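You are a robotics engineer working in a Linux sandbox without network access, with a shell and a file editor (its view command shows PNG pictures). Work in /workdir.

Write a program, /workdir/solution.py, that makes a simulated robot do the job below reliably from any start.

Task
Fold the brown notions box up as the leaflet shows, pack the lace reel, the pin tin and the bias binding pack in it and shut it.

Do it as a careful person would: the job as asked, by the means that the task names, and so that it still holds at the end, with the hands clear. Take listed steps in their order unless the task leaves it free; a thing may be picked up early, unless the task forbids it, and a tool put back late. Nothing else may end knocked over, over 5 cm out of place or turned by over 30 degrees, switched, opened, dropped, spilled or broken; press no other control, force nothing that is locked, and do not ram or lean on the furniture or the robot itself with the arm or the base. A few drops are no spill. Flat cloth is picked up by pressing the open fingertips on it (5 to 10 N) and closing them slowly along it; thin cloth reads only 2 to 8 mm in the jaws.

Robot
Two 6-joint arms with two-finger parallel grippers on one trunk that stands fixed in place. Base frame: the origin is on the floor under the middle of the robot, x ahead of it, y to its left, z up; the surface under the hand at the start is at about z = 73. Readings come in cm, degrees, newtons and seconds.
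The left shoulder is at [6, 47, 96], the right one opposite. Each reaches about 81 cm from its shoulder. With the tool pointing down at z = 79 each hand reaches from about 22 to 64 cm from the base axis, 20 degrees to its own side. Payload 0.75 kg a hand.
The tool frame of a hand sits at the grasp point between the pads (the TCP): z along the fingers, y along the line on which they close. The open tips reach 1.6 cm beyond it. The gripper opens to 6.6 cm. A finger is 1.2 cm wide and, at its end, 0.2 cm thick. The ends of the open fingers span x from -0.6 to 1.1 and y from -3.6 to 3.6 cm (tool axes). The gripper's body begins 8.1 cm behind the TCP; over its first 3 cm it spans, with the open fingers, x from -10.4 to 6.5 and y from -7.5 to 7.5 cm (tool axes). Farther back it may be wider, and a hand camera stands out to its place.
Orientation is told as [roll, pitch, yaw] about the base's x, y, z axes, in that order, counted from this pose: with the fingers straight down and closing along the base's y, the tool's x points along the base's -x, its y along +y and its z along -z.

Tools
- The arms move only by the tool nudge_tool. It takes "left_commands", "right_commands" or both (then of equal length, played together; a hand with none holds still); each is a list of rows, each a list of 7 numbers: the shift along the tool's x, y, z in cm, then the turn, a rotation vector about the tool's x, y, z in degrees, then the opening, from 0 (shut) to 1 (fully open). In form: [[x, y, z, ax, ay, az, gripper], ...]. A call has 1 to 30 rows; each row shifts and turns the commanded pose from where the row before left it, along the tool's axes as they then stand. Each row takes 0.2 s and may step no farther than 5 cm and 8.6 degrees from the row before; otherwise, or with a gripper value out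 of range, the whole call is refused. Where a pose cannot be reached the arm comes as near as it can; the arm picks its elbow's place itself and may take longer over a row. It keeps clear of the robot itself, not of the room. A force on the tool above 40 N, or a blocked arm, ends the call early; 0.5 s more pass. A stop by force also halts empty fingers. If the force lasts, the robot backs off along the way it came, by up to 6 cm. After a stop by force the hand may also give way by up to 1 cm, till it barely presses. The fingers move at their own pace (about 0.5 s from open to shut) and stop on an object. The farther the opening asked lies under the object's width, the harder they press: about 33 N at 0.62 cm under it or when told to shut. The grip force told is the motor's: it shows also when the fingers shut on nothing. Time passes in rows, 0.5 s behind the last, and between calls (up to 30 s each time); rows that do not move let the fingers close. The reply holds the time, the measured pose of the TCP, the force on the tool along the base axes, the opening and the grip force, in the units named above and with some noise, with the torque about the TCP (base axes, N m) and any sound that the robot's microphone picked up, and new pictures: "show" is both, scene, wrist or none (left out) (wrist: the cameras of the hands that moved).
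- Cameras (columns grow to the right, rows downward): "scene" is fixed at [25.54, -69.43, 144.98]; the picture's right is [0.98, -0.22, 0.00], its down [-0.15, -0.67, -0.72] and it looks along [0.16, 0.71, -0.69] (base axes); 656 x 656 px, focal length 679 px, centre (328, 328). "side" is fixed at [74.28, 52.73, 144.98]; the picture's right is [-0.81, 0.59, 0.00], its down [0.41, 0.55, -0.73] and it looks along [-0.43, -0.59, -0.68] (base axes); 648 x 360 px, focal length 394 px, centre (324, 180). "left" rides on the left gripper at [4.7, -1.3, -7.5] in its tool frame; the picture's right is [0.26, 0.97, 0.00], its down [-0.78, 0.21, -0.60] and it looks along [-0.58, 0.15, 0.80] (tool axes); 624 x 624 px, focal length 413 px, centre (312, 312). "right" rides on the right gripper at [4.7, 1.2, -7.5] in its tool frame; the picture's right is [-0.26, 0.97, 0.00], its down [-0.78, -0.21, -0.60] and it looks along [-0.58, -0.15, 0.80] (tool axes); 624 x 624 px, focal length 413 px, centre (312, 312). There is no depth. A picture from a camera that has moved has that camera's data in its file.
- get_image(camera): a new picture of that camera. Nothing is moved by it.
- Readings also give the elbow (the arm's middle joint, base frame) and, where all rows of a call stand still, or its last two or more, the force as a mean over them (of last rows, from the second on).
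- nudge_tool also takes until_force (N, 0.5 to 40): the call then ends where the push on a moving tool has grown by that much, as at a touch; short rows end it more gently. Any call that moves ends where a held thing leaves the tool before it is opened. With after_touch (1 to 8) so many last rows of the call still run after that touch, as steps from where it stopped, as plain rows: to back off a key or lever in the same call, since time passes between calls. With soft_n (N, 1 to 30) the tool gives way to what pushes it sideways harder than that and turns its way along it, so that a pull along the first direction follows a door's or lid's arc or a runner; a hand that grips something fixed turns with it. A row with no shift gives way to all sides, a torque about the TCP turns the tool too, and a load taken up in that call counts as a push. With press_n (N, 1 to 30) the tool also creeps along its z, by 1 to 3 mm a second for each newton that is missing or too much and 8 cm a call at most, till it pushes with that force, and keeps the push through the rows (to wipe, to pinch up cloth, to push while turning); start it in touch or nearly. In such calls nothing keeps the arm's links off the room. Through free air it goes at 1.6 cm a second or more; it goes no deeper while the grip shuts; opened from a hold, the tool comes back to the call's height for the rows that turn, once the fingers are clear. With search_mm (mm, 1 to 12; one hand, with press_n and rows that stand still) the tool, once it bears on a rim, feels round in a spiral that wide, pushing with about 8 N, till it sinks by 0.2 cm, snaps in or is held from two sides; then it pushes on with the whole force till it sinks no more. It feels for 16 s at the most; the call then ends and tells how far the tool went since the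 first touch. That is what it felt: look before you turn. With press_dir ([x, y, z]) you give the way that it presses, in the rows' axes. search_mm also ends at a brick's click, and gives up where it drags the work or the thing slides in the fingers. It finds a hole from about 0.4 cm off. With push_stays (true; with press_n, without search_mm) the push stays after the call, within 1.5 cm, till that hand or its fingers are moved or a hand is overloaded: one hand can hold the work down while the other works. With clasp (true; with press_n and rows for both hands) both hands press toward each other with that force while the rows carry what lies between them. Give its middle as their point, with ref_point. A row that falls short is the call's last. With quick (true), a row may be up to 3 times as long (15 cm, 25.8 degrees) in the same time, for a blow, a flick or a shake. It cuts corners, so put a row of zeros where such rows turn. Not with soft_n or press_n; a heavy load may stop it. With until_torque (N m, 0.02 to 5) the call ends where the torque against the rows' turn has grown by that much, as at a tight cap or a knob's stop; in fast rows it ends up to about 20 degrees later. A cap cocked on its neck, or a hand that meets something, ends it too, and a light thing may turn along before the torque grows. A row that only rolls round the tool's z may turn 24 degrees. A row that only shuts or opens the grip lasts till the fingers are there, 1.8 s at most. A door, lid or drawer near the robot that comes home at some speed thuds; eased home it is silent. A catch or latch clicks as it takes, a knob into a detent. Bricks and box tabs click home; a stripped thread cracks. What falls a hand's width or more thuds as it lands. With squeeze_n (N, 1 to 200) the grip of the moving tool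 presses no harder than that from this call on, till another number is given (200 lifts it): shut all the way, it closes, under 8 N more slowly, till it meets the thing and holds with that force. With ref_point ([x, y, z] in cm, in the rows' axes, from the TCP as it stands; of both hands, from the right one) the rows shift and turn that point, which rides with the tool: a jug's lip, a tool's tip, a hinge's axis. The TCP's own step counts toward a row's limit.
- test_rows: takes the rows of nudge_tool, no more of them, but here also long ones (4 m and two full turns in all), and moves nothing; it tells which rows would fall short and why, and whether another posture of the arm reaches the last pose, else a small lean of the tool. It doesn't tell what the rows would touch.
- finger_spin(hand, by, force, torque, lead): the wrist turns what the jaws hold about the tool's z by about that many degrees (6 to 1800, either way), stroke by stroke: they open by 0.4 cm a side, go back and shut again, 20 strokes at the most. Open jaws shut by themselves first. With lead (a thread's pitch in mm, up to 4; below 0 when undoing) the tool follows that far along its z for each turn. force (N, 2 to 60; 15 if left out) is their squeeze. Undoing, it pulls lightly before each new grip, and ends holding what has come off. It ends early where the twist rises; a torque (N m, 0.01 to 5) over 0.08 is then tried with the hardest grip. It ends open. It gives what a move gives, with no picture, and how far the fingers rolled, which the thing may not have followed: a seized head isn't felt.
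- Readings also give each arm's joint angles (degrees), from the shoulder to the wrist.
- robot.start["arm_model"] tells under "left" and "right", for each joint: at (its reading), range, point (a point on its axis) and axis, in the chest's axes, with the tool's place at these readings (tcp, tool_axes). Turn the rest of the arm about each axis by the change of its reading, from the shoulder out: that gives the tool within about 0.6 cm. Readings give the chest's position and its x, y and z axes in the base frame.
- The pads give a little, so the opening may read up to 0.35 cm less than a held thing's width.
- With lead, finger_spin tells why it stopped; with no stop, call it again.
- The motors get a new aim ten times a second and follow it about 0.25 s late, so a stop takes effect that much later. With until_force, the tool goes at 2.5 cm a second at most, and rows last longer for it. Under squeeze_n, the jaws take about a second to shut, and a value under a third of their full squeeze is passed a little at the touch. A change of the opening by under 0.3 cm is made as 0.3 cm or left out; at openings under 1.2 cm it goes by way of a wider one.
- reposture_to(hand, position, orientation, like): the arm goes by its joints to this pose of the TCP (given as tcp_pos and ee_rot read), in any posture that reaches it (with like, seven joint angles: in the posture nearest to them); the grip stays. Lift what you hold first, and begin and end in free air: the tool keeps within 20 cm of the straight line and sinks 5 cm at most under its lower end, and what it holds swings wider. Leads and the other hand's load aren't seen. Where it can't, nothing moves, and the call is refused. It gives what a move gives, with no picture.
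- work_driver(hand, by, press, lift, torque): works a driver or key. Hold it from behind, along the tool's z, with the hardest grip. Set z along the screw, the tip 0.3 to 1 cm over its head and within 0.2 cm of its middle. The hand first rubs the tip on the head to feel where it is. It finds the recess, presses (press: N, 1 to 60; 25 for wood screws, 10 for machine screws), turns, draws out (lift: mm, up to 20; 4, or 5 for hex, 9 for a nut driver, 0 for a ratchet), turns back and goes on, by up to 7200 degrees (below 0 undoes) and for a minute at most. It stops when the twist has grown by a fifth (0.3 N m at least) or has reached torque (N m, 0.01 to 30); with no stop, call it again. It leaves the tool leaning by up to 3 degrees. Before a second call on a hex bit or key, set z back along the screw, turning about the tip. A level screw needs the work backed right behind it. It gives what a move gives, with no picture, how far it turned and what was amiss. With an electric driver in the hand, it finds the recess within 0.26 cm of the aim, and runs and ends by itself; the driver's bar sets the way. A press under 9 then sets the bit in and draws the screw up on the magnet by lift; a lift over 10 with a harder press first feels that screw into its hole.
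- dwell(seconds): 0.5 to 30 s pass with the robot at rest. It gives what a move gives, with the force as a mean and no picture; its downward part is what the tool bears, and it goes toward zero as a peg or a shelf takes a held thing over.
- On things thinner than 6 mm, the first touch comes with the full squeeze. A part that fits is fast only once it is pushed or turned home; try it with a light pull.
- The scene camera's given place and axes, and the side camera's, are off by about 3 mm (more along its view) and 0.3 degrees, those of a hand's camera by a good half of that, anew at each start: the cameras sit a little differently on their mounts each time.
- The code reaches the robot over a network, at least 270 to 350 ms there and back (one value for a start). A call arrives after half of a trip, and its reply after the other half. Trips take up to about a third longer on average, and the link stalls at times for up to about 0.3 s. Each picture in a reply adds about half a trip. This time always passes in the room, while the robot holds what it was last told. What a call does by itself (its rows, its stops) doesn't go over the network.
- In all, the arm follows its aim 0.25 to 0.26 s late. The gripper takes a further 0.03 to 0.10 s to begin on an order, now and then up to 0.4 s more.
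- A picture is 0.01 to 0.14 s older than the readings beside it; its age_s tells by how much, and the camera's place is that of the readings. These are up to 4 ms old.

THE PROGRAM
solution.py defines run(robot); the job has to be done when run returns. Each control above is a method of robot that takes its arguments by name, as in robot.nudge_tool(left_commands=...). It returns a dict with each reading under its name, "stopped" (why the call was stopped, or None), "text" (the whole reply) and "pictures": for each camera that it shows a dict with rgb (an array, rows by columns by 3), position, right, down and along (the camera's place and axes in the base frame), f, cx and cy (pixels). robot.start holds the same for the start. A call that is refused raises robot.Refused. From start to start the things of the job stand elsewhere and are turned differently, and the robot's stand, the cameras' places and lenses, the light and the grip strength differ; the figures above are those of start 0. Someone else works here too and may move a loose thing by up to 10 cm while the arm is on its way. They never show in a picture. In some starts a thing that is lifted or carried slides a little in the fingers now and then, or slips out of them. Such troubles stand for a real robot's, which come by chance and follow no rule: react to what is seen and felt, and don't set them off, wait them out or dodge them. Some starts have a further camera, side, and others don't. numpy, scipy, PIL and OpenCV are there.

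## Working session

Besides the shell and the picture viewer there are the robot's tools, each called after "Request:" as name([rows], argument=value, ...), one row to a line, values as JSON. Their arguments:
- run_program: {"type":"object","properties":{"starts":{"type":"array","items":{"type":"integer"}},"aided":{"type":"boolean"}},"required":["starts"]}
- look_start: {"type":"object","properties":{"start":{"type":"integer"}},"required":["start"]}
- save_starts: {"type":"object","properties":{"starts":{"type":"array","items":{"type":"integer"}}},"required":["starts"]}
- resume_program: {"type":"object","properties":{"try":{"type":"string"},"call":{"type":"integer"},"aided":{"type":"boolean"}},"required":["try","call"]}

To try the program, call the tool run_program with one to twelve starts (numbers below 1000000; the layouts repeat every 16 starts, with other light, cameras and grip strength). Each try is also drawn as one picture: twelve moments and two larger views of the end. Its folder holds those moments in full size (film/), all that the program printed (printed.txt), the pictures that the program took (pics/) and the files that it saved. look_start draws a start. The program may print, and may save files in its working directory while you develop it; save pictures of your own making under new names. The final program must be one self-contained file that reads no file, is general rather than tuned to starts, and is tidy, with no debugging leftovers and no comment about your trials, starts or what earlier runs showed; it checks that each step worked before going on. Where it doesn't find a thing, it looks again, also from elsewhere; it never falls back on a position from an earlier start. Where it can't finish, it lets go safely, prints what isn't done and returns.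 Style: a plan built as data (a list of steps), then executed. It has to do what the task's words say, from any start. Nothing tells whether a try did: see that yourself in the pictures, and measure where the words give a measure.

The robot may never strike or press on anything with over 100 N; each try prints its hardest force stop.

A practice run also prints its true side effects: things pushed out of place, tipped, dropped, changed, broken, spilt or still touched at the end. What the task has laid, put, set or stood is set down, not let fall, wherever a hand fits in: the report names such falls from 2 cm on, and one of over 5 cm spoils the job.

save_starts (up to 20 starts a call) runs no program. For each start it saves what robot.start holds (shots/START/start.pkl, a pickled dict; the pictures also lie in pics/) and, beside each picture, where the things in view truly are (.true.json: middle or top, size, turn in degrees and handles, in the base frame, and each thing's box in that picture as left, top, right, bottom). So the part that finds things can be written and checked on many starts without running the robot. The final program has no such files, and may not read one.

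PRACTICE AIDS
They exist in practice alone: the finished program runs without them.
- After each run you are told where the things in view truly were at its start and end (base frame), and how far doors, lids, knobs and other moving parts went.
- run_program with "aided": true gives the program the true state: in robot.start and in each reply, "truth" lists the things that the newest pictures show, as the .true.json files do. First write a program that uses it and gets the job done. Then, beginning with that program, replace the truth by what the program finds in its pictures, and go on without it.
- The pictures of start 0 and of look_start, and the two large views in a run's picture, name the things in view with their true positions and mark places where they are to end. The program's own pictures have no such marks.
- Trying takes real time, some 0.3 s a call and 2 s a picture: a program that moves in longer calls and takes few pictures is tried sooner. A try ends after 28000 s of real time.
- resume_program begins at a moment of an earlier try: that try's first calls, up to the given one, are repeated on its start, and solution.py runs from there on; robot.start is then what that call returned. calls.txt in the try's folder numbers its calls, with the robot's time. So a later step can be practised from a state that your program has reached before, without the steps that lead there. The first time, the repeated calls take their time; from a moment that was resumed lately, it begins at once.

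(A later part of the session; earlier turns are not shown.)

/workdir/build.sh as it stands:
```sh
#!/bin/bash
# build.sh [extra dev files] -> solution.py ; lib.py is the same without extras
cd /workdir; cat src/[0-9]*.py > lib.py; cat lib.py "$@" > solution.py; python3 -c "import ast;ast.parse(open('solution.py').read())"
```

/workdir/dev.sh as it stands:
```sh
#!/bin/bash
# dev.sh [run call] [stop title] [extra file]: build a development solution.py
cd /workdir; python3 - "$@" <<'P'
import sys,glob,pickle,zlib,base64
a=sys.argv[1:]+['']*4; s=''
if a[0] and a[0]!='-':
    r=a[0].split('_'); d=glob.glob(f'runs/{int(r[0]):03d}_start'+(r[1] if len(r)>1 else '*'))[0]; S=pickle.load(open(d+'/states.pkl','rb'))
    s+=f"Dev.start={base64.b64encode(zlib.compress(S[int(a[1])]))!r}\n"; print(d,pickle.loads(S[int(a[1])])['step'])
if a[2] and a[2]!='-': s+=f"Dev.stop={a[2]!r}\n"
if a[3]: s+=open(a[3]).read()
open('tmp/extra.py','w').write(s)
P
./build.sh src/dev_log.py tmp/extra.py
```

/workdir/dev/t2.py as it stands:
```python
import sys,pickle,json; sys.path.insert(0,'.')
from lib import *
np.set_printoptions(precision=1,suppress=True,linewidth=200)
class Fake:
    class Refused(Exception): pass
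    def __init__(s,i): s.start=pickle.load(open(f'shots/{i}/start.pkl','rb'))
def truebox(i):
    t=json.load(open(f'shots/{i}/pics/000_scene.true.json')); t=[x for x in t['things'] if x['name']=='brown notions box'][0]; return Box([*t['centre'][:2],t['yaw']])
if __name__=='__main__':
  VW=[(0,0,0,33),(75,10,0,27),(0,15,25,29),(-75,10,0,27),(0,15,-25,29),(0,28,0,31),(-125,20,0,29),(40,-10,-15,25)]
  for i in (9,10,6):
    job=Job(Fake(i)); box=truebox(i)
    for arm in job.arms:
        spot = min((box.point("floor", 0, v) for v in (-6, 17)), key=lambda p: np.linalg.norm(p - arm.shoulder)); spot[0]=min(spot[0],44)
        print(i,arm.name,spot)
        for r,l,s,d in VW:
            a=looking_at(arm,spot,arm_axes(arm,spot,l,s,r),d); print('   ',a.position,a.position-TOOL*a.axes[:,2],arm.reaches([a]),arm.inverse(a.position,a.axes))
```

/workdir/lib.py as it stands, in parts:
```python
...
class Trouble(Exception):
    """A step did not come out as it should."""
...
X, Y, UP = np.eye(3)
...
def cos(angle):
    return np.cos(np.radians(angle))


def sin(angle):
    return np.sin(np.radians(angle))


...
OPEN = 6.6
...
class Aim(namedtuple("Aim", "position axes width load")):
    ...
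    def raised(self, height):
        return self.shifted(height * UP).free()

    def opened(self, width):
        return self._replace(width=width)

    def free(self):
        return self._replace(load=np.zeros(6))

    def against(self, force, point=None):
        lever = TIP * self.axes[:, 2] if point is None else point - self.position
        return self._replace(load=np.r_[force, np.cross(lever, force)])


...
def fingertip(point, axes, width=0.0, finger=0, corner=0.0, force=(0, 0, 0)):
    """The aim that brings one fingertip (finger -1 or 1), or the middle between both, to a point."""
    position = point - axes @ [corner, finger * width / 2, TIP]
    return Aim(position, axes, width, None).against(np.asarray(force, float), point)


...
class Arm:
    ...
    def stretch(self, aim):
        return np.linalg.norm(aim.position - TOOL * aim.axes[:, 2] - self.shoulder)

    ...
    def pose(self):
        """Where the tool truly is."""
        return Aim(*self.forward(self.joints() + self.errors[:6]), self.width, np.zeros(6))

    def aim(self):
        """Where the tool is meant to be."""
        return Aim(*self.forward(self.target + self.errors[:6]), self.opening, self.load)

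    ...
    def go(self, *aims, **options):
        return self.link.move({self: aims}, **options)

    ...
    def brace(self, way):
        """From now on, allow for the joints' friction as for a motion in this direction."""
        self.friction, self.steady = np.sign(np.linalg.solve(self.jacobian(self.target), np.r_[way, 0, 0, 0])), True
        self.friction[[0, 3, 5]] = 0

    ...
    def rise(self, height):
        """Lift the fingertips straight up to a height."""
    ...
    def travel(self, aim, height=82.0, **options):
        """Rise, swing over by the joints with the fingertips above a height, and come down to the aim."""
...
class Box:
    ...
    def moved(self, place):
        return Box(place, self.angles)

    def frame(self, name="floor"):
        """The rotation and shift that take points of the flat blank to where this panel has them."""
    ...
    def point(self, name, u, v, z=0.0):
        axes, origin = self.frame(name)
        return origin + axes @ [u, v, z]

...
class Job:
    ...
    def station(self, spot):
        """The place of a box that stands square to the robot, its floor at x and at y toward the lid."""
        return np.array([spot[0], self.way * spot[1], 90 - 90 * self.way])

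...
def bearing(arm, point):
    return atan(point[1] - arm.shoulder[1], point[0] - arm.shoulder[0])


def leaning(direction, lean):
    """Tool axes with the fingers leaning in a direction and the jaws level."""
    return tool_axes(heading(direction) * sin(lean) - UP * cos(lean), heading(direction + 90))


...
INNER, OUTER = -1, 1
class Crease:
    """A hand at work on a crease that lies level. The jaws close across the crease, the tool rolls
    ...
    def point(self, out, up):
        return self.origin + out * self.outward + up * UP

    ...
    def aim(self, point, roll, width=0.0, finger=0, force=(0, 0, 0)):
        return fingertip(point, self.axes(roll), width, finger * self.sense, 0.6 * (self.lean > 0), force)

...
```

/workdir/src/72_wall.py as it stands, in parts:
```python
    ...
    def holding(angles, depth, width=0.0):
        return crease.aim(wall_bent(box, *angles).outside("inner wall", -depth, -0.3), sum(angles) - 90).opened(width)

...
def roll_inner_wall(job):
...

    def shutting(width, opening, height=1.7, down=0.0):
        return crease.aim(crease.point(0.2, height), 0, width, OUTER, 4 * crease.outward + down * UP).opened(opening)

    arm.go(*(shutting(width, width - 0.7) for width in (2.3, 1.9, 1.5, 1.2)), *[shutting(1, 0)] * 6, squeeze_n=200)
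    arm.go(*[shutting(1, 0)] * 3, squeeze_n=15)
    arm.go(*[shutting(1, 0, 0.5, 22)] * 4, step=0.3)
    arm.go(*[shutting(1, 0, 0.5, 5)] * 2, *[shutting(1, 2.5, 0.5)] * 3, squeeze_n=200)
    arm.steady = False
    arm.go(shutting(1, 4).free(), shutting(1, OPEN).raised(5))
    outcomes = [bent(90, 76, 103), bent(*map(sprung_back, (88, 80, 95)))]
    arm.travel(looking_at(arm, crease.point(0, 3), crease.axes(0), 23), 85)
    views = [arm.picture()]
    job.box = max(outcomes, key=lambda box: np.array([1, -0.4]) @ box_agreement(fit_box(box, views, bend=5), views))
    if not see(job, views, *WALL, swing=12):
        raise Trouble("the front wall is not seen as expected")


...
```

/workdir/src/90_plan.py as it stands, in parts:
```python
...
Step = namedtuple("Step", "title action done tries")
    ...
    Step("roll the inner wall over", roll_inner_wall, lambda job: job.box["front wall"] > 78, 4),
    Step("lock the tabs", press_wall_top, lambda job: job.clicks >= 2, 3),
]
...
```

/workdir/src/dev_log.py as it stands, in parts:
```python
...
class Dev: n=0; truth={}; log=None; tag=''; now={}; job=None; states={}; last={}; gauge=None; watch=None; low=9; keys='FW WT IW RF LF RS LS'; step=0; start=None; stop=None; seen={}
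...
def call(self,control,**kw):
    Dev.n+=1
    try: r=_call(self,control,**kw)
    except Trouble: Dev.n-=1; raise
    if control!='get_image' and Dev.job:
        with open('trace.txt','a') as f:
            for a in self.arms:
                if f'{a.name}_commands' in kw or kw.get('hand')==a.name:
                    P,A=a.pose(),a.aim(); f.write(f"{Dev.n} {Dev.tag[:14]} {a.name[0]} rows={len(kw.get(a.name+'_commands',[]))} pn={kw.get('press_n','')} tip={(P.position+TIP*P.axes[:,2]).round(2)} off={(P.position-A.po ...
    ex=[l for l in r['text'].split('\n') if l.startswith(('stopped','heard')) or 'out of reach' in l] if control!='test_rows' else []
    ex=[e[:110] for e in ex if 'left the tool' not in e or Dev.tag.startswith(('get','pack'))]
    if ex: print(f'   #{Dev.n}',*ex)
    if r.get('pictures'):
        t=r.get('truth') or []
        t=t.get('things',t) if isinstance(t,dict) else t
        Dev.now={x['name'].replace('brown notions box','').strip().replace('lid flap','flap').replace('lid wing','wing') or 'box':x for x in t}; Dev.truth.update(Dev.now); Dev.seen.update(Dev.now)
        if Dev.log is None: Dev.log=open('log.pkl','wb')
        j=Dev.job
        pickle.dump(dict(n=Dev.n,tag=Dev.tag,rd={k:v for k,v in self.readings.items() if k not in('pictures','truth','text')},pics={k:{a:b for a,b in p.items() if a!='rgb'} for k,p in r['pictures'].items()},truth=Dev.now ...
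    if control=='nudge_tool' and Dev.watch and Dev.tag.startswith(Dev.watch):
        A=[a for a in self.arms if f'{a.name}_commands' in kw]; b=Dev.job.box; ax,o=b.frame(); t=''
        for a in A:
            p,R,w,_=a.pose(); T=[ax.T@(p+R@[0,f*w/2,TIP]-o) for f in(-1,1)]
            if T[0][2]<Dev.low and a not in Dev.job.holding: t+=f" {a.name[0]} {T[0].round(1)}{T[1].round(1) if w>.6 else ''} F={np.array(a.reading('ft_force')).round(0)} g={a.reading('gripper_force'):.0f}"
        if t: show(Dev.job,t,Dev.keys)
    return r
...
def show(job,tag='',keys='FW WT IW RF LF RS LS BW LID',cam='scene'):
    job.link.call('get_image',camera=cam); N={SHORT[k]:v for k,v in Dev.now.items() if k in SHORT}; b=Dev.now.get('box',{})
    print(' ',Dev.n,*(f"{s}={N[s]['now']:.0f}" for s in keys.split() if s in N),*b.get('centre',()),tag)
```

```bash
cd /workdir && cat dev/ld.py | head -30; python3 - <<'P'
import pickle,glob,numpy as np
def load(run):
    f=open(glob.glob(f'runs/{run:03d}_*/log.pkl')[0],'rb'); L=[]
    while 1:
        try: L.append(pickle.load(f))
        except EOFError: return L
def tab(f,w,i):
    r=np.radians; p=np.array([-6.9,0.]); 
    for a,l in((f,4.8),(f+w,.71),(f+w+i,4.86)): p=p+l*np.array([-np.cos(r(a)),np.sin(r(a))])
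    return p.round(3)
for run in(89,95,98):
    print(run)
    for e in load(run):
        T=e['truth']
        if all(k in T for k in('front wall','wall top','inner wall')):
            a=[T[k]['now'] for k in('front wall','wall top','inner wall')]
            if sum(a)>245: print(e['n'],a,tab(*a),e['rd']['right_width'],e['rd']['right_gripper_force'],T.get('right front ear',{}).get('now'),T.get('right side',{}).get('now'))
P
tail -22 runs/061*/printed.txt | cut -c1-200; tail -22 runs/062*/printed.txt | cut -c1-200; ls runs/061* runs/062*
```

```text
import sys,pickle,json,glob,os,time; sys.path.insert(0,'.'); sys.path.insert(0,'dev')
from lib import *
from t1 import draw,sheet
from t2 import Fake
np.set_printoptions(precision=2,suppress=True,linewidth=220)
def folder(run):
    return run if os.path.isdir(run) else sorted(glob.glob(f'runs/{int(run.split("_")[0]):03d}_start'+(run.split('_')[1] if '_' in run else '*')))[0]
def load(run):
    d=folder(run); out=[]; f=open(d+'/log.pkl','rb')
    while True:
        try: out.append(pickle.load(f))
        except Exception: break
    for e,fn in zip(out,[p for p in sorted(glob.glob(d+'/pics/*.png'),key=lambda p:int(os.path.basename(p).split('_')[0]))][-len(out):]): e['file']=fn
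    return d,out
def view(d,e,errors=None):
    job=Job(Fake(0)); job.link.readings.update(e['rd'])
    for a,x in zip(job.arms,errors if errors is not None else e['errors']): a.errors=x
    for a,x in zip(job.arms,e.get('shift',[])): a.camera_shift=x
    (k,p),=e['pics'].items(); fn=e['file']; assert k in fn
    rgb=cv2.imread(fn)[...,::-1].copy()
    return View(dict(p,rgb=rgb),{'left':job.arms[0],'right':job.arms[1]}.get(k))
def tbox(e,base=None):
    t=e['truth']; return {k:t[k]['now'] for k in PANELS if k in t and 'now' in t[k]}
89
330 [88.3, 73.3, 86.7] [-4.572  0.506] 1.77 3.8 89.5 87.9
333 [90.4, 69.7, 110.4] [-6.241  0.182] 0.84 23.5 89.9 88.3
335 [90.2, 71.0, 109.1] [-6.237  0.169] 0.84 23.6 89.7 88.4
95
337 [88.7, 89.8, 71.1] [-4.605  0.262] 2.46 1.9 89.6 89.1
339 [88.6, 86.3, 77.3] [-4.824  0.234] 2.19 12.3 89.5 89.0
341 [90.0, 70.8, 109.5] [-6.255  0.174] 1.26 25.4 89.8 88.4
343 [89.9, 71.6, 108.6] [-6.244  0.165] 0.84 23.7 89.6 88.4
345 [89.9, 71.6, 108.6] [-6.244  0.165] 0.84 24.0 89.6 88.4
347 [89.9, 71.6, 108.5] [-6.235  0.165] 0.87 11.5 89.6 88.4
349 [89.9, 71.7, 108.5] [-6.243  0.164] 0.87 11.4 89.6 88.4
351 [89.8, 69.6, 108.6] [-6.083  0.193] 2.46 0.1 89.6 88.4
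98
348 [90.2, 71.0, 109.1] [-6.237  0.169] 0.84 23.7 89.8 88.4
350 [90.2, 71.0, 109.1] [-6.237  0.169] 0.84 23.3 89.7 88.4
352 [90.1, 71.0, 109.1] [-6.237  0.17 ] 0.87 16.2 89.7 88.4
354 [89.9, 71.8, 108.4] [-6.243  0.163] 0.9 16.0 89.6 88.4
356 [89.9, 72.1, 108.0] [-6.233  0.159] 0.87 14.1 89.6 88.4
358 [89.9, 72.3, 107.9] [-6.241  0.157] 0.84 26.4 89.6 88.4
360 [88.3, 62.0, 98.1] [-4.637  0.631] 2.55 1.1 89.4 88.1
#7 t=359 r e=[0.18 0.08 0.44] er=[ 0.5 -0.4  0.3] F=[-10.  -8.  10.] w=3.8 g=0.8
#7 t=359 l e=[0.08 0.06 0.  ] er=[-0.  -0.   0.1] F=[-1.  1.  6.] w=0.0 g=23.6
   58 56 [8] [39.1, -18.2, 73.1] 0.0 0 LS=85 RS=87 LF=94 RF=92 FW=91 WT=52 IW=54
      r,gap,hT,gap [ 3.18 -0.04  3.74  0.05] left [39.04, 2.36, 75.21] [-1.1, 1.0, 6.3]
#9 t=361 r e=[0.38 0.12 0.46] er=[ 0.4 -0.9 -0.3] F=[-6. -6.  6.] w=3.46 g=0.6
   66 65 [10] [39.2, -18.2, 73.1] 0.0 0 LS=86 RS=87 LF=94 RF=93 FW=91 WT=63 IW=61
      r,gap,hT,gap [ 3.17 -0.01  3.39  0.08] left [39.06, 2.39, 75.22] [-0.6, 1.0, 5.9]
   TXT ['stopped in row 3 (right hand): the held thing left the tool; the commanded pose is now the measured one']
#12 t=365 r e=[0.47 0.09 0.4 ] er=[ 0.4 -1.   0.3] F=[ 4. -1.  7.] w=2.63 g=2.7
#12 t=365 l e=[0.13 0.13 0.01] er=[ 0.1 -0.1  0.1] F=[ 1. -2.  6.] w=0.0 g=23.1
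   74 74 [13] [39.2, -18.1, 73.1] 0.0 0 LS=88 RS=88 LF=93 RF=93 FW=91 WT=72 IW=74
      r,gap,hT,gap [ 3.04 -0.06  2.5   0.14] left [39.1, 2.43, 75.22] [0.9, -1.5, 5.8]
#14 t=366 r e=[0.35 0.18 0.33] er=[ 0.2 -0.6  0.4] F=[ 3. -2.  8.] w=2.18 g=3.2
   78 82 [15] [39.2, -18.0, 73.1] 0.0 0 LS=88 RS=88 LF=91 RF=91 FW=90 WT=78 IW=82
      r,gap,hT,gap [3.28 0.05 1.92 0.18] left [39.1, 2.47, 75.22] [0.5, 0.4, 4.1]
#16 t=369 r e=[0.36 0.25 0.68] er=[ 0.4 -0.9  0.4] F=[-0. -5. 21.] w=0.86 g=22.0
   shut [17] [39.2, -18.0, 73.2] 0.0 0 LS=88 RS=88 LF=90 RF=90 FW=90 WT=74 IW=106
      r,gap,hT,gap [ 3.36 -0.04  1.62  0.06] left [39.12, 2.5, 75.21] [1.1, 1.4, 5.4]
#18 t=372 r e=[0.36 0.25 0.79] er=[ 0.5 -0.9  0.4] F=[-5. -5. 28.] w=0.83 g=22.6
   down [19] [39.2, -18.0, 73.2] 0.0 0 LS=89 RS=89 LF=90 RF=90 FW=90 WT=75 IW=105
      r,gap,hT,gap [ 3.36 -0.05  1.61  0.04] left [39.12, 2.5, 75.21] [0.6, 0.6, 4.4]
   done [21] [39.2, -18.0, 73.2] 0.0 0 LS=88 LF=90 RF=90 FW=90 WT=75 IW=104
#4 t=383 r e=[ 0.02  0.08 -0.05] er=[-0.1  0.   0.2] F=[1. 0. 4.] w=1.51 g=0.1
   TXT ['heard: click, click']
#5 t=385 r e=[ 0.02  0.26 -0.36] er=[ 0.  -0.2  0.2] F=[-2. -2. 11.] w=1.56 g=1.5
{'stopped': None, 'time_s': 385.1, 'heard': 'click, click'}
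   8 [6] [39.2, -18.0, 73.1] 0.0 0 LS=89 RS=89 LF=91 RF=91 FW=90 WT=80 IW=99
#7 t=388 r e=[ 0.04  0.28 -0.37] er=[ 0.1 -0.3  0.2] F=[-4. -3. 14.] w=1.59 g=1.8
{'stopped': None, 'time_s': 387.6}
   14 [8] [39.2, -18.0, 73.1] 0.0 0 LS=89 RS=89 LF=91 RF=91 FW=91 WT=80 IW=99
#9 t=390 r e=[ 0.07  0.3  -0.44] er=[ 0.1 -0.4  0.3] F=[-5. -4. 22.] w=1.61 g=3.3
{'stopped': None, 'time_s': 390.1}
   20 [10] [39.2, -18.0, 73.1] 0.0 0 LS=89 RS=89 LF=90 RF=90 FW=91 WT=87 IW=92
#11 t=393 r e=[ 0.1   0.3  -0.47] er=[ 0.2 -0.5  0.3] F=[-5. -4. 30.] w=1.66 g=4.4
{'stopped': None, 'time_s': 392.6}
   25 [12] [39.2, -18.0, 73.1] 0.0 0 LS=89 RS=89 LF=90 RF=90 FW=91 WT=90 IW=90
#13 t=395 r e=[ 0.15  0.3  -0.47] er=[ 0.3 -0.6  0.3] F=[-8. -6. 35.] w=1.69 g=5.3
{'stopped': None, 'time_s': 395.1}
   30 [14] [39.3, -18.0, 73.1] 0.0 0 LS=89 RS=89 LF=90 RF=90 FW=91 WT=90 IW=89
#15 t=397 r e=[-0.1   0.07 -1.92] er=[-0.3  0.2  0.4] F=[ 0.  0. -7.] w=6.6 g=0.1
    [17] [38.2, -18.1, 73.2] -2.0 0 RS=89 LF=90 RF=90 FW=89 WT=90 IW=89
    [20] [38.2, -18.1, 73.2] -2.0 0 LS=89 RS=89 LF=90 LB=-8 RB=-7 WT=90
runs/061_start9:
calls.txt
film
film.png
pics
printed.txt
solution.py

runs/062_start9:
calls.txt
film
film.png
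pics
printed.txt
solution.py
```

```bash
cd /workdir && python3 - <<'P'
s=open('src/72_wall.py').read()
a=s.index("\n    def shutting(width, opening"); b=s.index("    outcomes = ")
s=s[:a]+'''    arm.go(*(clamping_wall(crease, width).opened(width - 0.7) for width in (2.3, 1.9, 1.5, 1.2)),
           *[clamping_wall(crease)] * 6, squeeze_n=200)
    if arm.width > 1.2:
        raise Trouble("the inner wall does not close")
    job.box, job.holding[arm] = bent(90, 71, 109), "front wall"


def clamping_wall(crease, width=1.0, height=1.7):
    return crease.aim(crease.point(0.2, height), 0, width, OUTER, 4 * crease.outward).opened(0)


def seat_tabs(job):
    """Roll the shut jaws, so that the inner pad drags the inner wall down and its tabs enter the slots."""
    arm, bent = job.front, partial(wall_bent, job.box)
    crease = Crease(job.box, arm, "front wall")

    def shearing(roll, down):
        width = 0.95 * cos(roll) + 3.2 * sin(roll)
        return crease.aim(crease.point(-0.8, 1.7 - roll / 30), roll, width, INNER, down * UP).opened(0)

    arm.go(*[shearing(0, 20)] * 2)
    arm.go(*(shearing(roll, 20) for roll in range(2, 21, 2)), *[shearing(20, 20)] * 5)
    arm.go(*(shearing(20, 8).opened(width) for width in (2, 2, 2.3, 2.3, 2.6, 2.6, 3, 3)))
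    del job.holding[arm]
    arm.steady = False
    arm.go(clamping_wall(crease).opened(4).free(), clamping_wall(crease).opened(OPEN).raised(5))
'''+s[b:]
open('src/72_wall.py','w').write(s)
s=open('src/90_plan.py').read()
s=s.replace('''    Step("lock the tabs"''','''    Step("seat the tabs", seat_tabs, lambda job: job.front not in job.holding, 1),
    Step("lock the tabs"''')
open('src/90_plan.py','w').write(s)
P
cat > tmp/x.py <<'P'
Dev.watch='seat'; Dev.low=5; Dev.keys='FW WT IW RF'
_seat=seat_tabs
def seat(job):
    global ROWS
    ROWS=3
    try: _seat(job)
    finally: ROWS=30
PLAN=[s._replace(action=seat) if s.title.startswith('seat') else s for s in PLAN]
P
sed -i 's/{s}={N\[s\]\[.now.\]:.0f}" for s in keys/{s}={N[s]['"'"'now'"'"']:.1f}" for s in keys/' src/dev_log.py; grep -n "def show" -A3 src/dev_log.py; ./dev.sh 98_5 309 - tmp/x.py
```

```text
76:def show(job,tag='',keys='FW WT IW RF LF RS LS BW LID',cam='scene'):
77-    job.link.call('get_image',camera=cam); N={SHORT[k]:v for k,v in Dev.now.items() if k in SHORT}; b=Dev.now.get('box',{})
78-    print(' ',Dev.n,*(f"{s}={N[s]['now']:.1f}" for s in keys.split() if s in N),*b.get('centre',()),tag)
runs/098_start5 roll the inner wall over
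```

Request:
resume_program(try="098_start5", call=309, aided=true)

```text
start 5: the program ran to its end; ended at 770 s after 67 calls; force stops 0; side effects: none; picture: runs/099_start5/film.png
truly, at the start (base frame, cm): brown notions box middle [43.2, -3.2, 73.1], turned -21.0 degrees; lace reel middle [71.1, 22.8, 73.9], turned 151.0 degrees; brown notions box inside top [43.3, -3.0, 73.3], turned -21.0 degrees; pin tin middle [35.5, -29.9, 73.9], turned 60.0 degrees; bias binding pack middle [41.3, 30.1, 73.8], turned -95.0 degrees; brown notions box inner wall middle [37.9, -17.0, 73.1], turned to 0.0 degrees (shut 90.0, open 0.0); brown notions box left front ear middle [29.5, -8.1, 73.1], turned to -0.0 degrees (shut 90.0, open 0.0); brown notions box wall top middle [38.9, -14.5, 73.1], turned to -0.0 degrees (shut 90.0, open 0.0); brown notions box front wall middle [39.9, -11.9, 73.1], turned to -0.0 degrees (shut 90.0, open 0.0); brown notions box left side middle [32.9, 0.8, 73.1], turned to 0.0 degrees (shut 90.0, open 0.0); brown notions box left back ear middle [36.2, 9.4, 73.1], turned to 0.0 degrees (shut 90.0, open 0.0); brown notions box left lid wing middle [40.5, 17.6, 73.1], turned to 0.0 degrees (shut 90.0, open 0.0); brown notions box right front ear middle [50.1, -16.0, 73.1], turned to -0.0 degrees (shut 90.0, open 0.0); brown notions box right side middle [53.6, -7.2, 73.1], turned to 0.0 degrees (shut 90.0, open 0.0); brown notions box lid middle [49.7, 13.7, 73.1], turned to -0.0 degrees (shut 90.0, open 0.0); brown notions box back wall middle [46.6, 5.5, 73.1], turned to -0.0 degrees (shut 90.0, open 0.0)
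truly, at the end (base frame, cm): brown notions box middle [38.0, -14.0, 73.2], turned -1.0 degrees; lace reel middle [59.9, 29.1, 73.9], turned 153.0 degrees; brown notions box inside top [38.0, -13.9, 73.3], turned -1.0 degrees; pin tin middle [35.9, -36.1, 73.9], turned 80.0 degrees; bias binding pack middle [38.5, 35.0, 73.8], turned -18.0 degrees; brown notions box inner wall middle [37.8, -25.0, 76.9], turned to 64.3 degrees (shut 90.0, open 0.0); brown notions box left front ear middle [31.7, -21.0, 76.0], turned to 79.9 degrees (shut 90.0, open 0.0); brown notions box wall top middle [37.8, -25.8, 74.5], turned to 38.7 degrees (shut 90.0, open 0.0); brown notions box front wall middle [37.9, -23.3, 73.7], turned to 13.5 degrees (shut 90.0, open 0.0); brown notions box left side middle [28.9, -13.9, 75.5], turned to 79.9 degrees (shut 90.0, open 0.0); brown notions box lid flap middle [38.4, 12.4, 73.2], turned to 1.3 degrees (shut 90.0, open 0.0); folded red blouse middle [46.8, 51.5, 75.7], turned -89.0 degrees; brown notions box right side middle [47.0, -14.2, 75.6], turned to 80.7 degrees (shut 90.0, open 0.0); brown notions box left back ear middle [31.7, -7.1, 76.0], turned to 84.1 degrees (shut 90.0, open 0.0); folded red blouse middle [47.5, 50.7, 73.9], turned -91.0 degrees; brown notions box right back ear middle [44.5, -7.1, 76.0], turned to 81.0 degrees (shut 90.0, open 0.0)
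truly, parts that move: brown notions box inner wall turns from 90 (shut) to 0 (open) degrees: 0 at the start, 0 to 112.5 on the way, 64.3 at the end; brown notions box left front ear turns from 90 (shut) to 0 (open) degrees: -0 at the start, -0 to 107.9 on the way, 79.9 at the end; brown notions box wall top turns from 90 (shut) to 0 (open) degrees: -0 at the start, -0 to 74.6 on the way, 38.7 at the end; brown notions box front wall turns from 90 (shut) to 0 (open) degrees: -0 at the start, -0 to 93.4 on the way, 13.5 at the end; brown notions box left side turns from 90 (shut) to 0 (open) degrees: 0 at the start, 0 to 88.4 on the way, 79.9 at the end; brown notions box left back ear turns from 90 (shut) to 0 (open) degrees: 0 at the start, 0 to 84.1 on the way, 84.1 at the end; brown notions box left lid wing turns from 90 (shut) to 0 (open) degrees: 0 at the start, 0 to 0.2 on the way, 0.2 at the end; brown notions box right front ear turns from 90 (shut) to 0 (open) degrees: -0 at the start, -0 to 107.8 on the way, 79.2 at the end
309:roll the inner wall over #323 t=669 [ 37.8 -14.1  -2.3]  FW=90 WT=71 IW=109
  336 FW=88.2 WT=59.2 IW=98.4 RF=89.4 37.7 -14.2 73.6  r [-0.4 -8.4  1.6][-0.4 -4.4  1.3] F=[ 7. 10. -6.] g=1
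323:seat the tabs #342 t=692 [ 37.5 -12.8  -2.8] [-0.2  1.4 -0.8] RS=78/88! FW=43/52! WT=43/39! IW=53/65!
seat the tabs: the front wall is not seen as expected
343:lock the tabs #352 t=716 [ 37.9 -14.3   0.7] [-0.1 -0.2  1.7] LF=83/80! FW=17/22! WT=84/39! IW=84/64!
352:lock the tabs #361 t=737 [ 38.2 -14.   -1. ] [0.2 0.1 0. ] LF=84/80! FW=4/15! WT=67/39! IW=85/64!
361:lock the tabs #370 t=758 [ 38.2 -14.1  -1.2] [ 0.2  0.  -0.2] LF=83/80! FW=1/13! WT=63/39! IW=105/64!
Not done: lock the tabs
```

```bash
cd /workdir && grep -E "^3(2[0-9]|3[0-9]) " runs/099_start5/trace.txt | cut -c1-170; sed -i "s/and a not in Dev.job.holding: t+=/and Dev.job.holding.get(a) not in('flap','lid'): t+=/" src/dev_log.py; ./dev.sh 99_5 323 lock tmp/x.py
```

```text
320 roll the inner r rows=2 pn= tip=[ 37.38 -18.56  77.43] off=[-0.24  0.24  0.1 ] rot=[-0.  -0.   0.4] F=[ 2. -0. -6.] w=4.71 g=2.3  
321 roll the inner r rows=3 pn= tip=[ 37.38 -18.79  76.68] off=[-0.23  0.1   0.1 ] rot=[0.  0.2 0.2] F=[-6. -7.  6.] w=4.44 g=0.1  
322 roll the inner r rows=7 pn= tip=[ 37.58 -19.76  75.49] off=[0.01 0.11 0.53] rot=[ 0.1 -0.1  0.4] F=[-1. -3. 11.] w=2.49 g=5.3  
323 roll the inner r rows=10 pn= tip=[ 37.64 -20.59  74.93] off=[0.09 0.11 0.08] rot=[ 0.  -0.2  0.2] F=[6. 2. 8.] w=0.84 g=21.1  
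324 seat the tabs r rows=3 pn= tip=[ 37.64 -20.6   74.92] off=[0.09 0.07 0.07] rot=[ 0.2 -0.2  0.3] F=[ 1. -1. 18.] w=0.84 g=20.8  
325 seat the tabs r rows=3 pn= tip=[ 37.62 -20.62  74.9 ] off=[0.07 0.05 0.05] rot=[ 0.1 -0.3  0.2] F=[ 1. -0. 25.] w=0.84 g=20.3  
326 seat the tabs r rows=3 pn= tip=[ 37.61 -20.65  74.82] off=[0.05 0.08 0.38] rot=[14.9 -1.1  0.3] F=[-2. -2. 25.] w=0.9 g=21.7  
327 seat the tabs r rows=3 pn= tip=[ 37.61 -20.74  74.77] off=[0.07 0.15 0.32] rot=[ 9.2 -0.7  0.2] F=[-4. -4. 28.] w=1.08 g=26.9  
328 seat the tabs r rows=3 pn= tip=[ 37.57 -20.9   74.68] off=[0.04 0.16 0.18] rot=[ 2.9 -0.3  0.2] F=[-5. -5. 29.] w=1.47 g=26.7  
329 seat the tabs r rows=3 pn= tip=[ 37.57 -20.94  74.66] off=[0.04 0.17 0.15] rot=[ 1.1 -0.2  0.1] F=[-4. -5. 29.] w=1.59 g=27.4  
330 seat the tabs r rows=3 pn= tip=[ 37.57 -20.94  74.64] off=[0.04 0.17 0.13] rot=[ 1.  -0.2  0.1] F=[-3. -5. 28.] w=1.59 g=27.0  
331 seat the tabs r rows=3 pn= tip=[ 37.05 -21.14  73.69] off=[-0.46  0.   -0.84] rot=[-0.2  0.5  0.2] F=[2. 4. 3.] w=2.04 g=1.5  
332 seat the tabs r rows=3 pn= tip=[ 37.03 -21.24  73.74] off=[-0.48 -0.09 -0.79] rot=[-0.4  0.6  0.2] F=[1. 2. 4.] w=2.31 g=0.1  
333 seat the tabs r rows=3 pn= tip=[ 37.04 -21.5   73.83] off=[-0.46 -0.34 -0.7 ] rot=[-0.8  0.9  0.3] F=[3. 4. 9.] w=2.85 g=0.1  
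334 seat the tabs r rows=1 pn= tip=[ 37.06 -21.51  73.85] off=[-0.45 -0.35 -0.68] rot=[-0.8  0.9  0.3] F=[3. 4. 8.] w=2.88 g=0.0  
335 seat the tabs r rows=3 pn= tip=[ 37.13 -20.49  74.61] off=[-0.4   0.35 -5.25] rot=[-5.   0.3  0.3] F=[ 7. 10. -6.] w=3.99 g=0.7  
337 seat the tabs r rows=3 pn= tip=[ 37.38 -20.83  79.73] off=[-0.15 -0.12 -0.12] rot=[-0.2  0.3 -0. ] F=[-0.  0. -6.] w=6.6 g=0.1  
338 seat the tabs r rows=3 pn= tip=[ 37.39 -20.73  84.86] off=[-0.14 -0.02 -0.14] rot=[-0.1  0.5  0.2] F=[ 0.  0. -6.] w=6.6 g=0.0  
339 seat the tabs r rows=2 pn= tip=[ 32.99 -20.7   88.24] off=[-0.07  0.12  0.1 ] rot=[ 0.2 -0.1  0.1] F=[ 7.  8. -2.] w=6.6 g=0.0  
runs/099_start5 seat the tabs
```

Request:
resume_program(try="099_start5", call=323, aided=true)

```text
start 5: the program ran to its end; ended at 703 s after 31 calls; force stops 0; side effects: notions box lid is still touched; notions box flap is still touched; picture: runs/100_start5/film.png
truly, at the start (base frame, cm): brown notions box middle [43.2, -3.2, 73.1], turned -21.0 degrees; lace reel middle [71.1, 22.8, 73.9], turned 151.0 degrees; brown notions box inside top [43.3, -3.0, 73.3], turned -21.0 degrees; pin tin middle [35.5, -29.9, 73.9], turned 60.0 degrees; bias binding pack middle [41.3, 30.1, 73.8], turned -95.0 degrees; brown notions box inner wall middle [37.9, -17.0, 73.1], turned to 0.0 degrees (shut 90.0, open 0.0); brown notions box left front ear middle [29.5, -8.1, 73.1], turned to -0.0 degrees (shut 90.0, open 0.0); brown notions box wall top middle [38.9, -14.5, 73.1], turned to -0.0 degrees (shut 90.0, open 0.0); brown notions box front wall middle [39.9, -11.9, 73.1], turned to -0.0 degrees (shut 90.0, open 0.0); brown notions box left side middle [32.9, 0.8, 73.1], turned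 to 0.0 degrees (shut 90.0, open 0.0); brown notions box left back ear middle [36.2, 9.4, 73.1], turned to 0.0 degrees (shut 90.0, open 0.0); brown notions box left lid wing middle [40.5, 17.6, 73.1], turned to 0.0 degrees (shut 90.0, open 0.0); brown notions box right front ear middle [50.1, -16.0, 73.1], turned to -0.0 degrees (shut 90.0, open 0.0); brown notions box right side middle [53.6, -7.2, 73.1], turned to 0.0 degrees (shut 90.0, open 0.0); brown notions box lid middle [49.7, 13.7, 73.1], turned to -0.0 degrees (shut 90.0, open 0.0); brown notions box back wall middle [46.6, 5.5, 73.1], turned to -0.0 degrees (shut 90.0, open 0.0)
truly, at the end (base frame, cm): brown notions box middle [37.7, -14.2, 73.2], turned -2.0 degrees; lace reel middle [59.9, 29.1, 73.9], turned 153.0 degrees; brown notions box inside top [37.7, -14.0, 73.3], turned -2.0 degrees; pin tin middle [35.9, -36.1, 73.9], turned 80.0 degrees; bias binding pack middle [38.5, 35.0, 73.8], turned -18.0 degrees; brown notions box lid flap middle [38.4, 12.3, 73.2], turned to 1.2 degrees (shut 90.0, open 0.0); brown notions box lid middle [38.2, 3.9, 73.1], turned to -0.0 degrees (shut 90.0, open 0.0); brown notions box left lid wing middle [28.2, 4.5, 73.2], turned to 0.2 degrees (shut 90.0, open 0.0); brown notions box right lid wing middle [48.2, 3.9, 73.2], turned to 0.1 degrees (shut 90.0, open 0.0); brown notions box inner wall middle [37.5, -21.9, 78.6], turned to 64.8 degrees (shut 90.0, open 0.0); brown notions box wall top middle [37.4, -24.1, 77.3], turned to 39.4 degrees (shut 90.0, open 0.0); brown notions box left front ear middle [31.3, -21.1, 76.0], turned to 79.9 degrees (shut 90.0, open 0.0); brown notions box back wall middle [38.0, -4.9, 73.2], turned to -0.0 degrees (shut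 90.0, open 0.0); brown notions box front wall middle [37.5, -22.6, 75.0], turned to 51.5 degrees (shut 90.0, open 0.0); brown notions box left side middle [28.6, -13.9, 75.5], turned to 80.2 degrees (shut 90.0, open 0.0); brown notions box right front ear middle [43.7, -21.4, 76.0], turned to 80.3 degrees (shut 90.0, open 0.0)
truly, parts that move: brown notions box inner wall turns from 90 (shut) to 0 (open) degrees: 0 at the start, 0 to 112.5 on the way, 64.8 at the end; brown notions box left front ear turns from 90 (shut) to 0 (open) degrees: -0 at the start, -0 to 107.9 on the way, 79.9 at the end; brown notions box wall top turns from 90 (shut) to 0 (open) degrees: -0 at the start, -0 to 71.5 on the way, 39.4 at the end; brown notions box front wall turns from 90 (shut) to 0 (open) degrees: -0 at the start, -0 to 93.4 on the way, 51.5 at the end; brown notions box left side turns from 90 (shut) to 0 (open) degrees: 0 at the start, 0 to 88.4 on the way, 80.2 at the end; brown notions box left back ear turns from 90 (shut) to 0 (open) degrees: 0 at the start, 0 to 84.1 on the way, 84.1 at the end; brown notions box left lid wing turns from 90 (shut) to 0 (open) degrees: 0 at the start, 0 to 0.2 on the way, 0.2 at the end; brown notions box right front ear turns from 90 (shut) to 0 (open) degrees: -0 at the start, -0 to 107.8 on the way, 80.3 at the end
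  325 FW=90.1 WT=67.6 IW=112.3 RF=89.7 37.7 -14.2 73.2  r [ 0.1 -6.9  1.8][ 0.1 -6.1  1.8] F=[-0. -2. 17.] g=21
  327 FW=90.0 WT=68.6 IW=111.4 RF=89.6 37.7 -14.2 73.2  r [ 0.1 -6.9  1.8][ 0.1 -6.1  1.8] F=[ 0.  1. 25.] g=21
  329 FW=90.4 WT=69.9 IW=110.2 RF=89.9 37.7 -14.2 73.1  r [ 0.1 -7.   1.7][ 0.1 -6.1  1.6] F=[-2. -2. 25.] g=22
  331 FW=90.5 WT=70.7 IW=109.4 RF=90.0 37.7 -14.2 73.1  r [ 0.1 -7.1  1.7][ 0.1 -6.1  1.5] F=[-4. -5. 28.] g=27
  333 FW=90.5 WT=71.1 IW=109.0 RF=90.0 37.7 -14.2 73.1  r [ 0.1 -7.5  1.7][ 0.1 -6.1  1.3] F=[-3. -5. 27.] g=27
  335 FW=90.5 WT=71.3 IW=108.8 RF=90.0 37.7 -14.2 73.1  r [ 0.  -7.6  1.8][ 0.  -6.1  1.2] F=[-3. -5. 27.] g=27
  337 FW=90.5 WT=71.5 IW=108.7 RF=90.0 37.7 -14.2 73.1  r [ 0.  -7.6  1.7][ 0.  -6.1  1.2] F=[-2. -3. 26.] g=27
  339 FW=89.9 WT=69.2 IW=110.0 RF=89.6 37.7 -14.2 73.2  r [-0.5 -8.   0.9][-0.5 -6.1  0.2] F=[3. 5. 4.] g=2
  341 FW=89.9 WT=69.1 IW=110.0 RF=89.6 37.7 -14.2 73.1  r [-0.5 -8.2  1. ][-0.5 -6.1  0.2] F=[1. 2. 5.] g=0
  343 FW=89.9 WT=69.0 IW=110.0 RF=89.6 37.7 -14.2 73.1  r [-0.5 -8.8  1.2][-0.5 -6.1  0.2] F=[0. 2. 8.] g=0
  345 FW=89.9 WT=68.9 IW=110.0 RF=89.6 37.7 -14.2 73.1  r [-0.5 -8.8  1.2][-0.5 -6.1  0.2] F=[1. 1. 8.] g=0
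  347 FW=88.1 WT=59.2 IW=97.7 RF=89.4 37.7 -14.2 73.7  r [-0.4 -8.4  1.6][-0.4 -4.4  1.3] F=[ 8.  9. -6.] g=1
323:seat the tabs #353 t=698 [ 37.5 -12.8  -2.8] [-0.2  1.4 -0.8] RS=77/88! FW=43/52! WT=43/39 IW=52/65!
seat the tabs: the front wall is not seen as expected
stop at 354
```

```bash
cd /workdir && cat > tmp/x.py <<'P'
Dev.watch='seat'; Dev.low=7; Dev.keys='FW WT IW RF'
def seat(job):
    arm,other=job.front,job.back
    other.rise(83); del job.holding[other]
    arm.steady=False
    goal=job.box.moved(job.station((38,-4)))
    cr=Crease(job.box,arm,'front wall'); a0=clamping_wall(cr).free()
    def carried(aim,b0,b1):
        (R0,o0),(R1,o1)=b0.frame(),b1.frame(); Q=R1@R0.T
        return aim._replace(position=o1+Q@(aim.position-o0),axes=Q@aim.axes)
    a1=carried(a0,job.box,goal)
    arm.go(a0,a1,a1,a1.against(6*UP),step=1.5); job.box=goal
    p=arm.pose(); print('err',p.position-a1.position)
    show(job,'shoved','FW WT IW')
    point=job.box.point('floor',-7,-6.3,5.2)+(p.position-a1.position)*[1,1,0]
    axes=leaning(bearing(other,point),40)
    def at(up=0,F=0): return fingertip(point+up*UP,axes,corner=0.6,force=F*UP).opened(0)
    print(other.stretch(at()))
    other.travel(at(3),83); other.go(at(.5),at(.5),at(.5),step=1); other.brace(-UP)
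    for F in(3,8,14,20,26): other.go(*[at(-.1,F)]*4)
    for sq in(14,10,7,4): arm.go(*[a1.against(4*UP)]*4,squeeze_n=sq)
    for F in(20,14,20,26): other.go(*[at(-.2,F)]*4)
    arm.go(*[a1.opened(2.5)]*3)
    other.go(at(0),at(2))
    raise Stop
PLAN=[s._replace(action=seat) if s.title.startswith('seat') else s for s in PLAN]
P
./dev.sh 99_5 323 lock tmp/x.py
```

```text
runs/099_start5 seat the tabs
```

Request:
resume_program(try="099_start5", call=323, aided=true)

```text
start 5: the program ran to its end; ended at 698 s after 15 calls; force stops 0; side effects: none; picture: runs/101_start5/film.png
truly, at the start (base frame, cm): brown notions box middle [43.2, -3.2, 73.1], turned -21.0 degrees; lace reel middle [71.1, 22.8, 73.9], turned 151.0 degrees; brown notions box inside top [43.3, -3.0, 73.3], turned -21.0 degrees; pin tin middle [35.5, -29.9, 73.9], turned 60.0 degrees; bias binding pack middle [41.3, 30.1, 73.8], turned -95.0 degrees; brown notions box inner wall middle [37.9, -17.0, 73.1], turned to 0.0 degrees (shut 90.0, open 0.0); brown notions box left front ear middle [29.5, -8.1, 73.1], turned to -0.0 degrees (shut 90.0, open 0.0); brown notions box wall top middle [38.9, -14.5, 73.1], turned to -0.0 degrees (shut 90.0, open 0.0); brown notions box front wall middle [39.9, -11.9, 73.1], turned to -0.0 degrees (shut 90.0, open 0.0); brown notions box left side middle [32.9, 0.8, 73.1], turned to 0.0 degrees (shut 90.0, open 0.0); brown notions box left back ear middle [36.2, 9.4, 73.1], turned to 0.0 degrees (shut 90.0, open 0.0); brown notions box left lid wing middle [40.5, 17.6, 73.1], turned to 0.0 degrees (shut 90.0, open 0.0); brown notions box right front ear middle [50.1, -16.0, 73.1], turned to -0.0 degrees (shut 90.0, open 0.0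); brown notions box right side middle [53.6, -7.2, 73.1], turned to 0.0 degrees (shut 90.0, open 0.0); brown notions box lid middle [49.7, 13.7, 73.1], turned to -0.0 degrees (shut 90.0, open 0.0); brown notions box back wall middle [46.6, 5.5, 73.1], turned to -0.0 degrees (shut 90.0, open 0.0)
truly, at the end (base frame, cm): brown notions box middle [37.9, -6.8, 73.2], turned 1.0 degrees; lace reel middle [59.9, 29.1, 73.9], turned 153.0 degrees; pin tin middle [35.9, -36.1, 73.9], turned 80.0 degrees; bias binding pack middle [38.5, 35.0, 73.8], turned -18.0 degrees; brown notions box wall top middle [38.0, -16.7, 77.3], turned to 37.7 degrees (shut 90.0, open 0.0); brown notions box inner wall middle [38.0, -14.6, 78.6], turned to 66.7 degrees (shut 90.0, open 0.0); brown notions box left front ear middle [31.8, -14.0, 76.0], turned to 80.0 degrees (shut 90.0, open 0.0); brown notions box lid flap middle [37.6, 19.6, 73.2], turned to 1.1 degrees (shut 90.0, open 0.0); brown notions box front wall middle [38.0, -15.2, 75.0], turned to 51.4 degrees (shut 90.0, open 0.0); brown notions box left lid wing middle [27.7, 11.5, 73.2], turned to 0.2 degrees (shut 90.0, open 0.0); folded red blouse middle [46.8, 51.5, 75.7], turned -89.0 degrees; brown notions box lid middle [37.7, 11.3, 73.2], turned to -0.3 degrees (shut 90.0, open 0.0); brown notions box left side middle [28.8, -6.9, 75.5], turned to 80.3 degrees (shut 90.0, open 0.0); folded red blouse middle [47.5, 50.7, 73.9], turned -91.0 degrees; brown notions box right lid wing middle [47.7, 11.7, 73.2], turned to 0.1 degrees (shut 90.0, open 0.0); brown notions box right side middle [46.9, -6.7, 75.5], turned to 81.1 degrees (shut 90.0, open 0.0)
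truly, parts that move: brown notions box inner wall turns from 90 (shut) to 0 (open) degrees: 0 at the start, 0 to 112.8 on the way, 66.7 at the end; brown notions box left front ear turns from 90 (shut) to 0 (open) degrees: -0 at the start, -0 to 89.4 on the way, 80 at the end; brown notions box wall top turns from 90 (shut) to 0 (open) degrees: -0 at the start, -0 to 68.5 on the way, 37.7 at the end; brown notions box front wall turns from 90 (shut) to 0 (open) degrees: -0 at the start, -0 to 90.4 on the way, 51.4 at the end; brown notions box left side turns from 90 (shut) to 0 (open) degrees: 0 at the start, 0 to 88.3 on the way, 80.3 at the end; brown notions box left back ear turns from 90 (shut) to 0 (open) degrees: 0 at the start, 0 to 84.1 on the way, 83.7 at the end; brown notions box left lid wing turns from 90 (shut) to 0 (open) degrees: 0 at the start, 0 to 0.2 on the way, 0.2 at the end; brown notions box right front ear turns from 90 (shut) to 0 (open) degrees: -0 at the start, -0 to -0 on the way, -0 at the end
  326 FW=90.2 WT=67.2 IW=112.8 37.7 -4.3 73.1  r [-0.1  3.   1.8][-0.2  3.8  1.8] F=[-3. -5. 13.] g=21
err [-0.2  -0.09  0.1 ]
  327 FW=90.2 WT=67.2 IW=112.8 37.7 -4.3 73.1 shoved
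49.12100583498481
   #328 left hand out of reach, approached as far as the arm can: row 6 (row 6: the arm would meet the other arm; shor
323:seat the tabs #328 t=680 [38. -4.  0.] [0.3 0.3 0. ] LS=80/88! RS=79/88! WT=71/67! IW=109/113!
seat the tabs: an arm fell short of its aim
Not done: seat the tabs; lock the tabs
  334 FW=88.2 WT=57.3 IW=99.3 38.0 -5.1 75.5  r [-0.1 -7.9  4.6][-0.1 -5.5  4.6] F=[ 2.  2. -7.] g=2
   #338 heard: thud
```

```bash
cd /workdir && tail -12 runs/101_start5/trace.txt | cut -c1-200; tail -14 runs/101_start5/calls.txt | cut -c1-260; grep -rh "other arm" runs/*/printed.txt | cut -c1-250 | tail -5
```

```text
324 seat the tabs l rows=8 pn= tip=[38.96 12.53 82.89] off=[-0.01  0.25 -0.11] rot=[0.3 0.1 0.2] F=[-0.  0. -6.] w=6.6 g=0.1  
325 seat the tabs r rows=11 pn= tip=[ 37.8  -10.7   74.95] off=[-0.2  -0.09  0.1 ] rot=[-0.3  0.2 -0.1] F=[-3. -5. 13.] w=0.84 g=21.1  
328 seat the tabs l rows=7 pn= tip=[36.27 -5.94 82.49] off=[5.22 4.76 0.82] rot=[2.7 2.3 7.3] F=[-6. 28.  7.] w=3.69 g=4.8  
329 seat the tabs l rows=5 pn= tip=[31.73 -7.25 85.74] off=[-3.61 -2.8   0.8 ] rot=[-1.4 -1.5 -5.3] F=[  4. -11.  -2.] w=5.16 g=0.1  
330 seat the tabs l rows=3 pn= tip=[31.46 -7.16 88.96] off=[-3.89 -2.7   0.93] rot=[-1.5 -1.8 -5.4] F=[ 0.  0. -6.] w=5.16 g=0.0  
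331 seat the tabs l rows=0 pn= tip=[35.66 -4.19 88.03] off=[0.27 0.18 0.04] rot=[0.1 0.3 0.5] F=[ 1. -1.  3.] w=5.16 g=0.1  
332 seat the tabs l rows=5 pn= tip=[34.79 -2.78 90.38] off=[ 0.28  0.04 -0.03] rot=[0.  0.2 0.6] F=[  8. -10.  -4.] w=6.57 g=0.2  
333 seat the tabs r rows=6 pn= tip=[ 37.9  -10.68  77.73] off=[-0.1  -0.08 -0.12] rot=[ 0.  -0.  -0.2] F=[ 2.  2. -7.] w=2.37 g=1.7  
335 seat the tabs r rows=5 pn= tip=[ 37.78 -10.68  87.77] off=[-0.21 -0.08 -0.23] rot=[-0.2  0.2 -0.1] F=[ 0.  1. -7.] w=2.37 g=2.0  
336 seat the tabs l rows=10 pn= tip=[30.18 33.   97.35] off=[ 0.17 -0.01 -0.05] rot=[ 0.2 -0.3 -0.4] F=[ 7. -4.  1.] w=6.57 g=0.0  
337 seat the tabs r rows=2 pn= tip=[ 37.78 -10.66  89.86] off=[-0.22 -0.05 -0.14] rot=[-0.2  0.2  0.1] F=[-0.  0. -6.] w=2.37 g=2.1  
338 seat the tabs r rows=8 pn= tip=[ 29.97 -32.88  97.55] off=[-0.03  0.12  0.15] rot=[ 0.1 -0.1  0.2] F=[7. 5. 0.] w=6.6 g=0.0  thud
325 674.7 s nudge_tool
326 675.0 s get_image
327 675.7 s get_image
328 679.5 s nudge_tool
329 681.4 s nudge_tool
330 682.8 s nudge_tool
331 684.0 s reposture_to
332 686.1 s nudge_tool
333 688.7 s nudge_tool
334 689.1 s get_image
335 691.2 s nudge_tool
336 694.1 s nudge_tool
337 695.7 s nudge_tool
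338 698.2 s nudge_tool
   #215 right hand out of reach, approached as far as the arm can: row 2 (row 2: the arm would meet the other arm; sho
   #219 right hand out of reach, approached as far as the arm can: row 2 (row 2: the arm would meet the other arm; sho
   #224 left hand out of reach, approached as far as the arm can: row 3 (row 3: the arm would meet the other arm; shor
   #226 left hand out of reach, approached as far as the arm can: row 2 (row 2: the arm would meet the other arm; shor
   #328 left hand out of reach, approached as far as the arm can: row 6 (row 6: the arm would meet the other arm; shor
```

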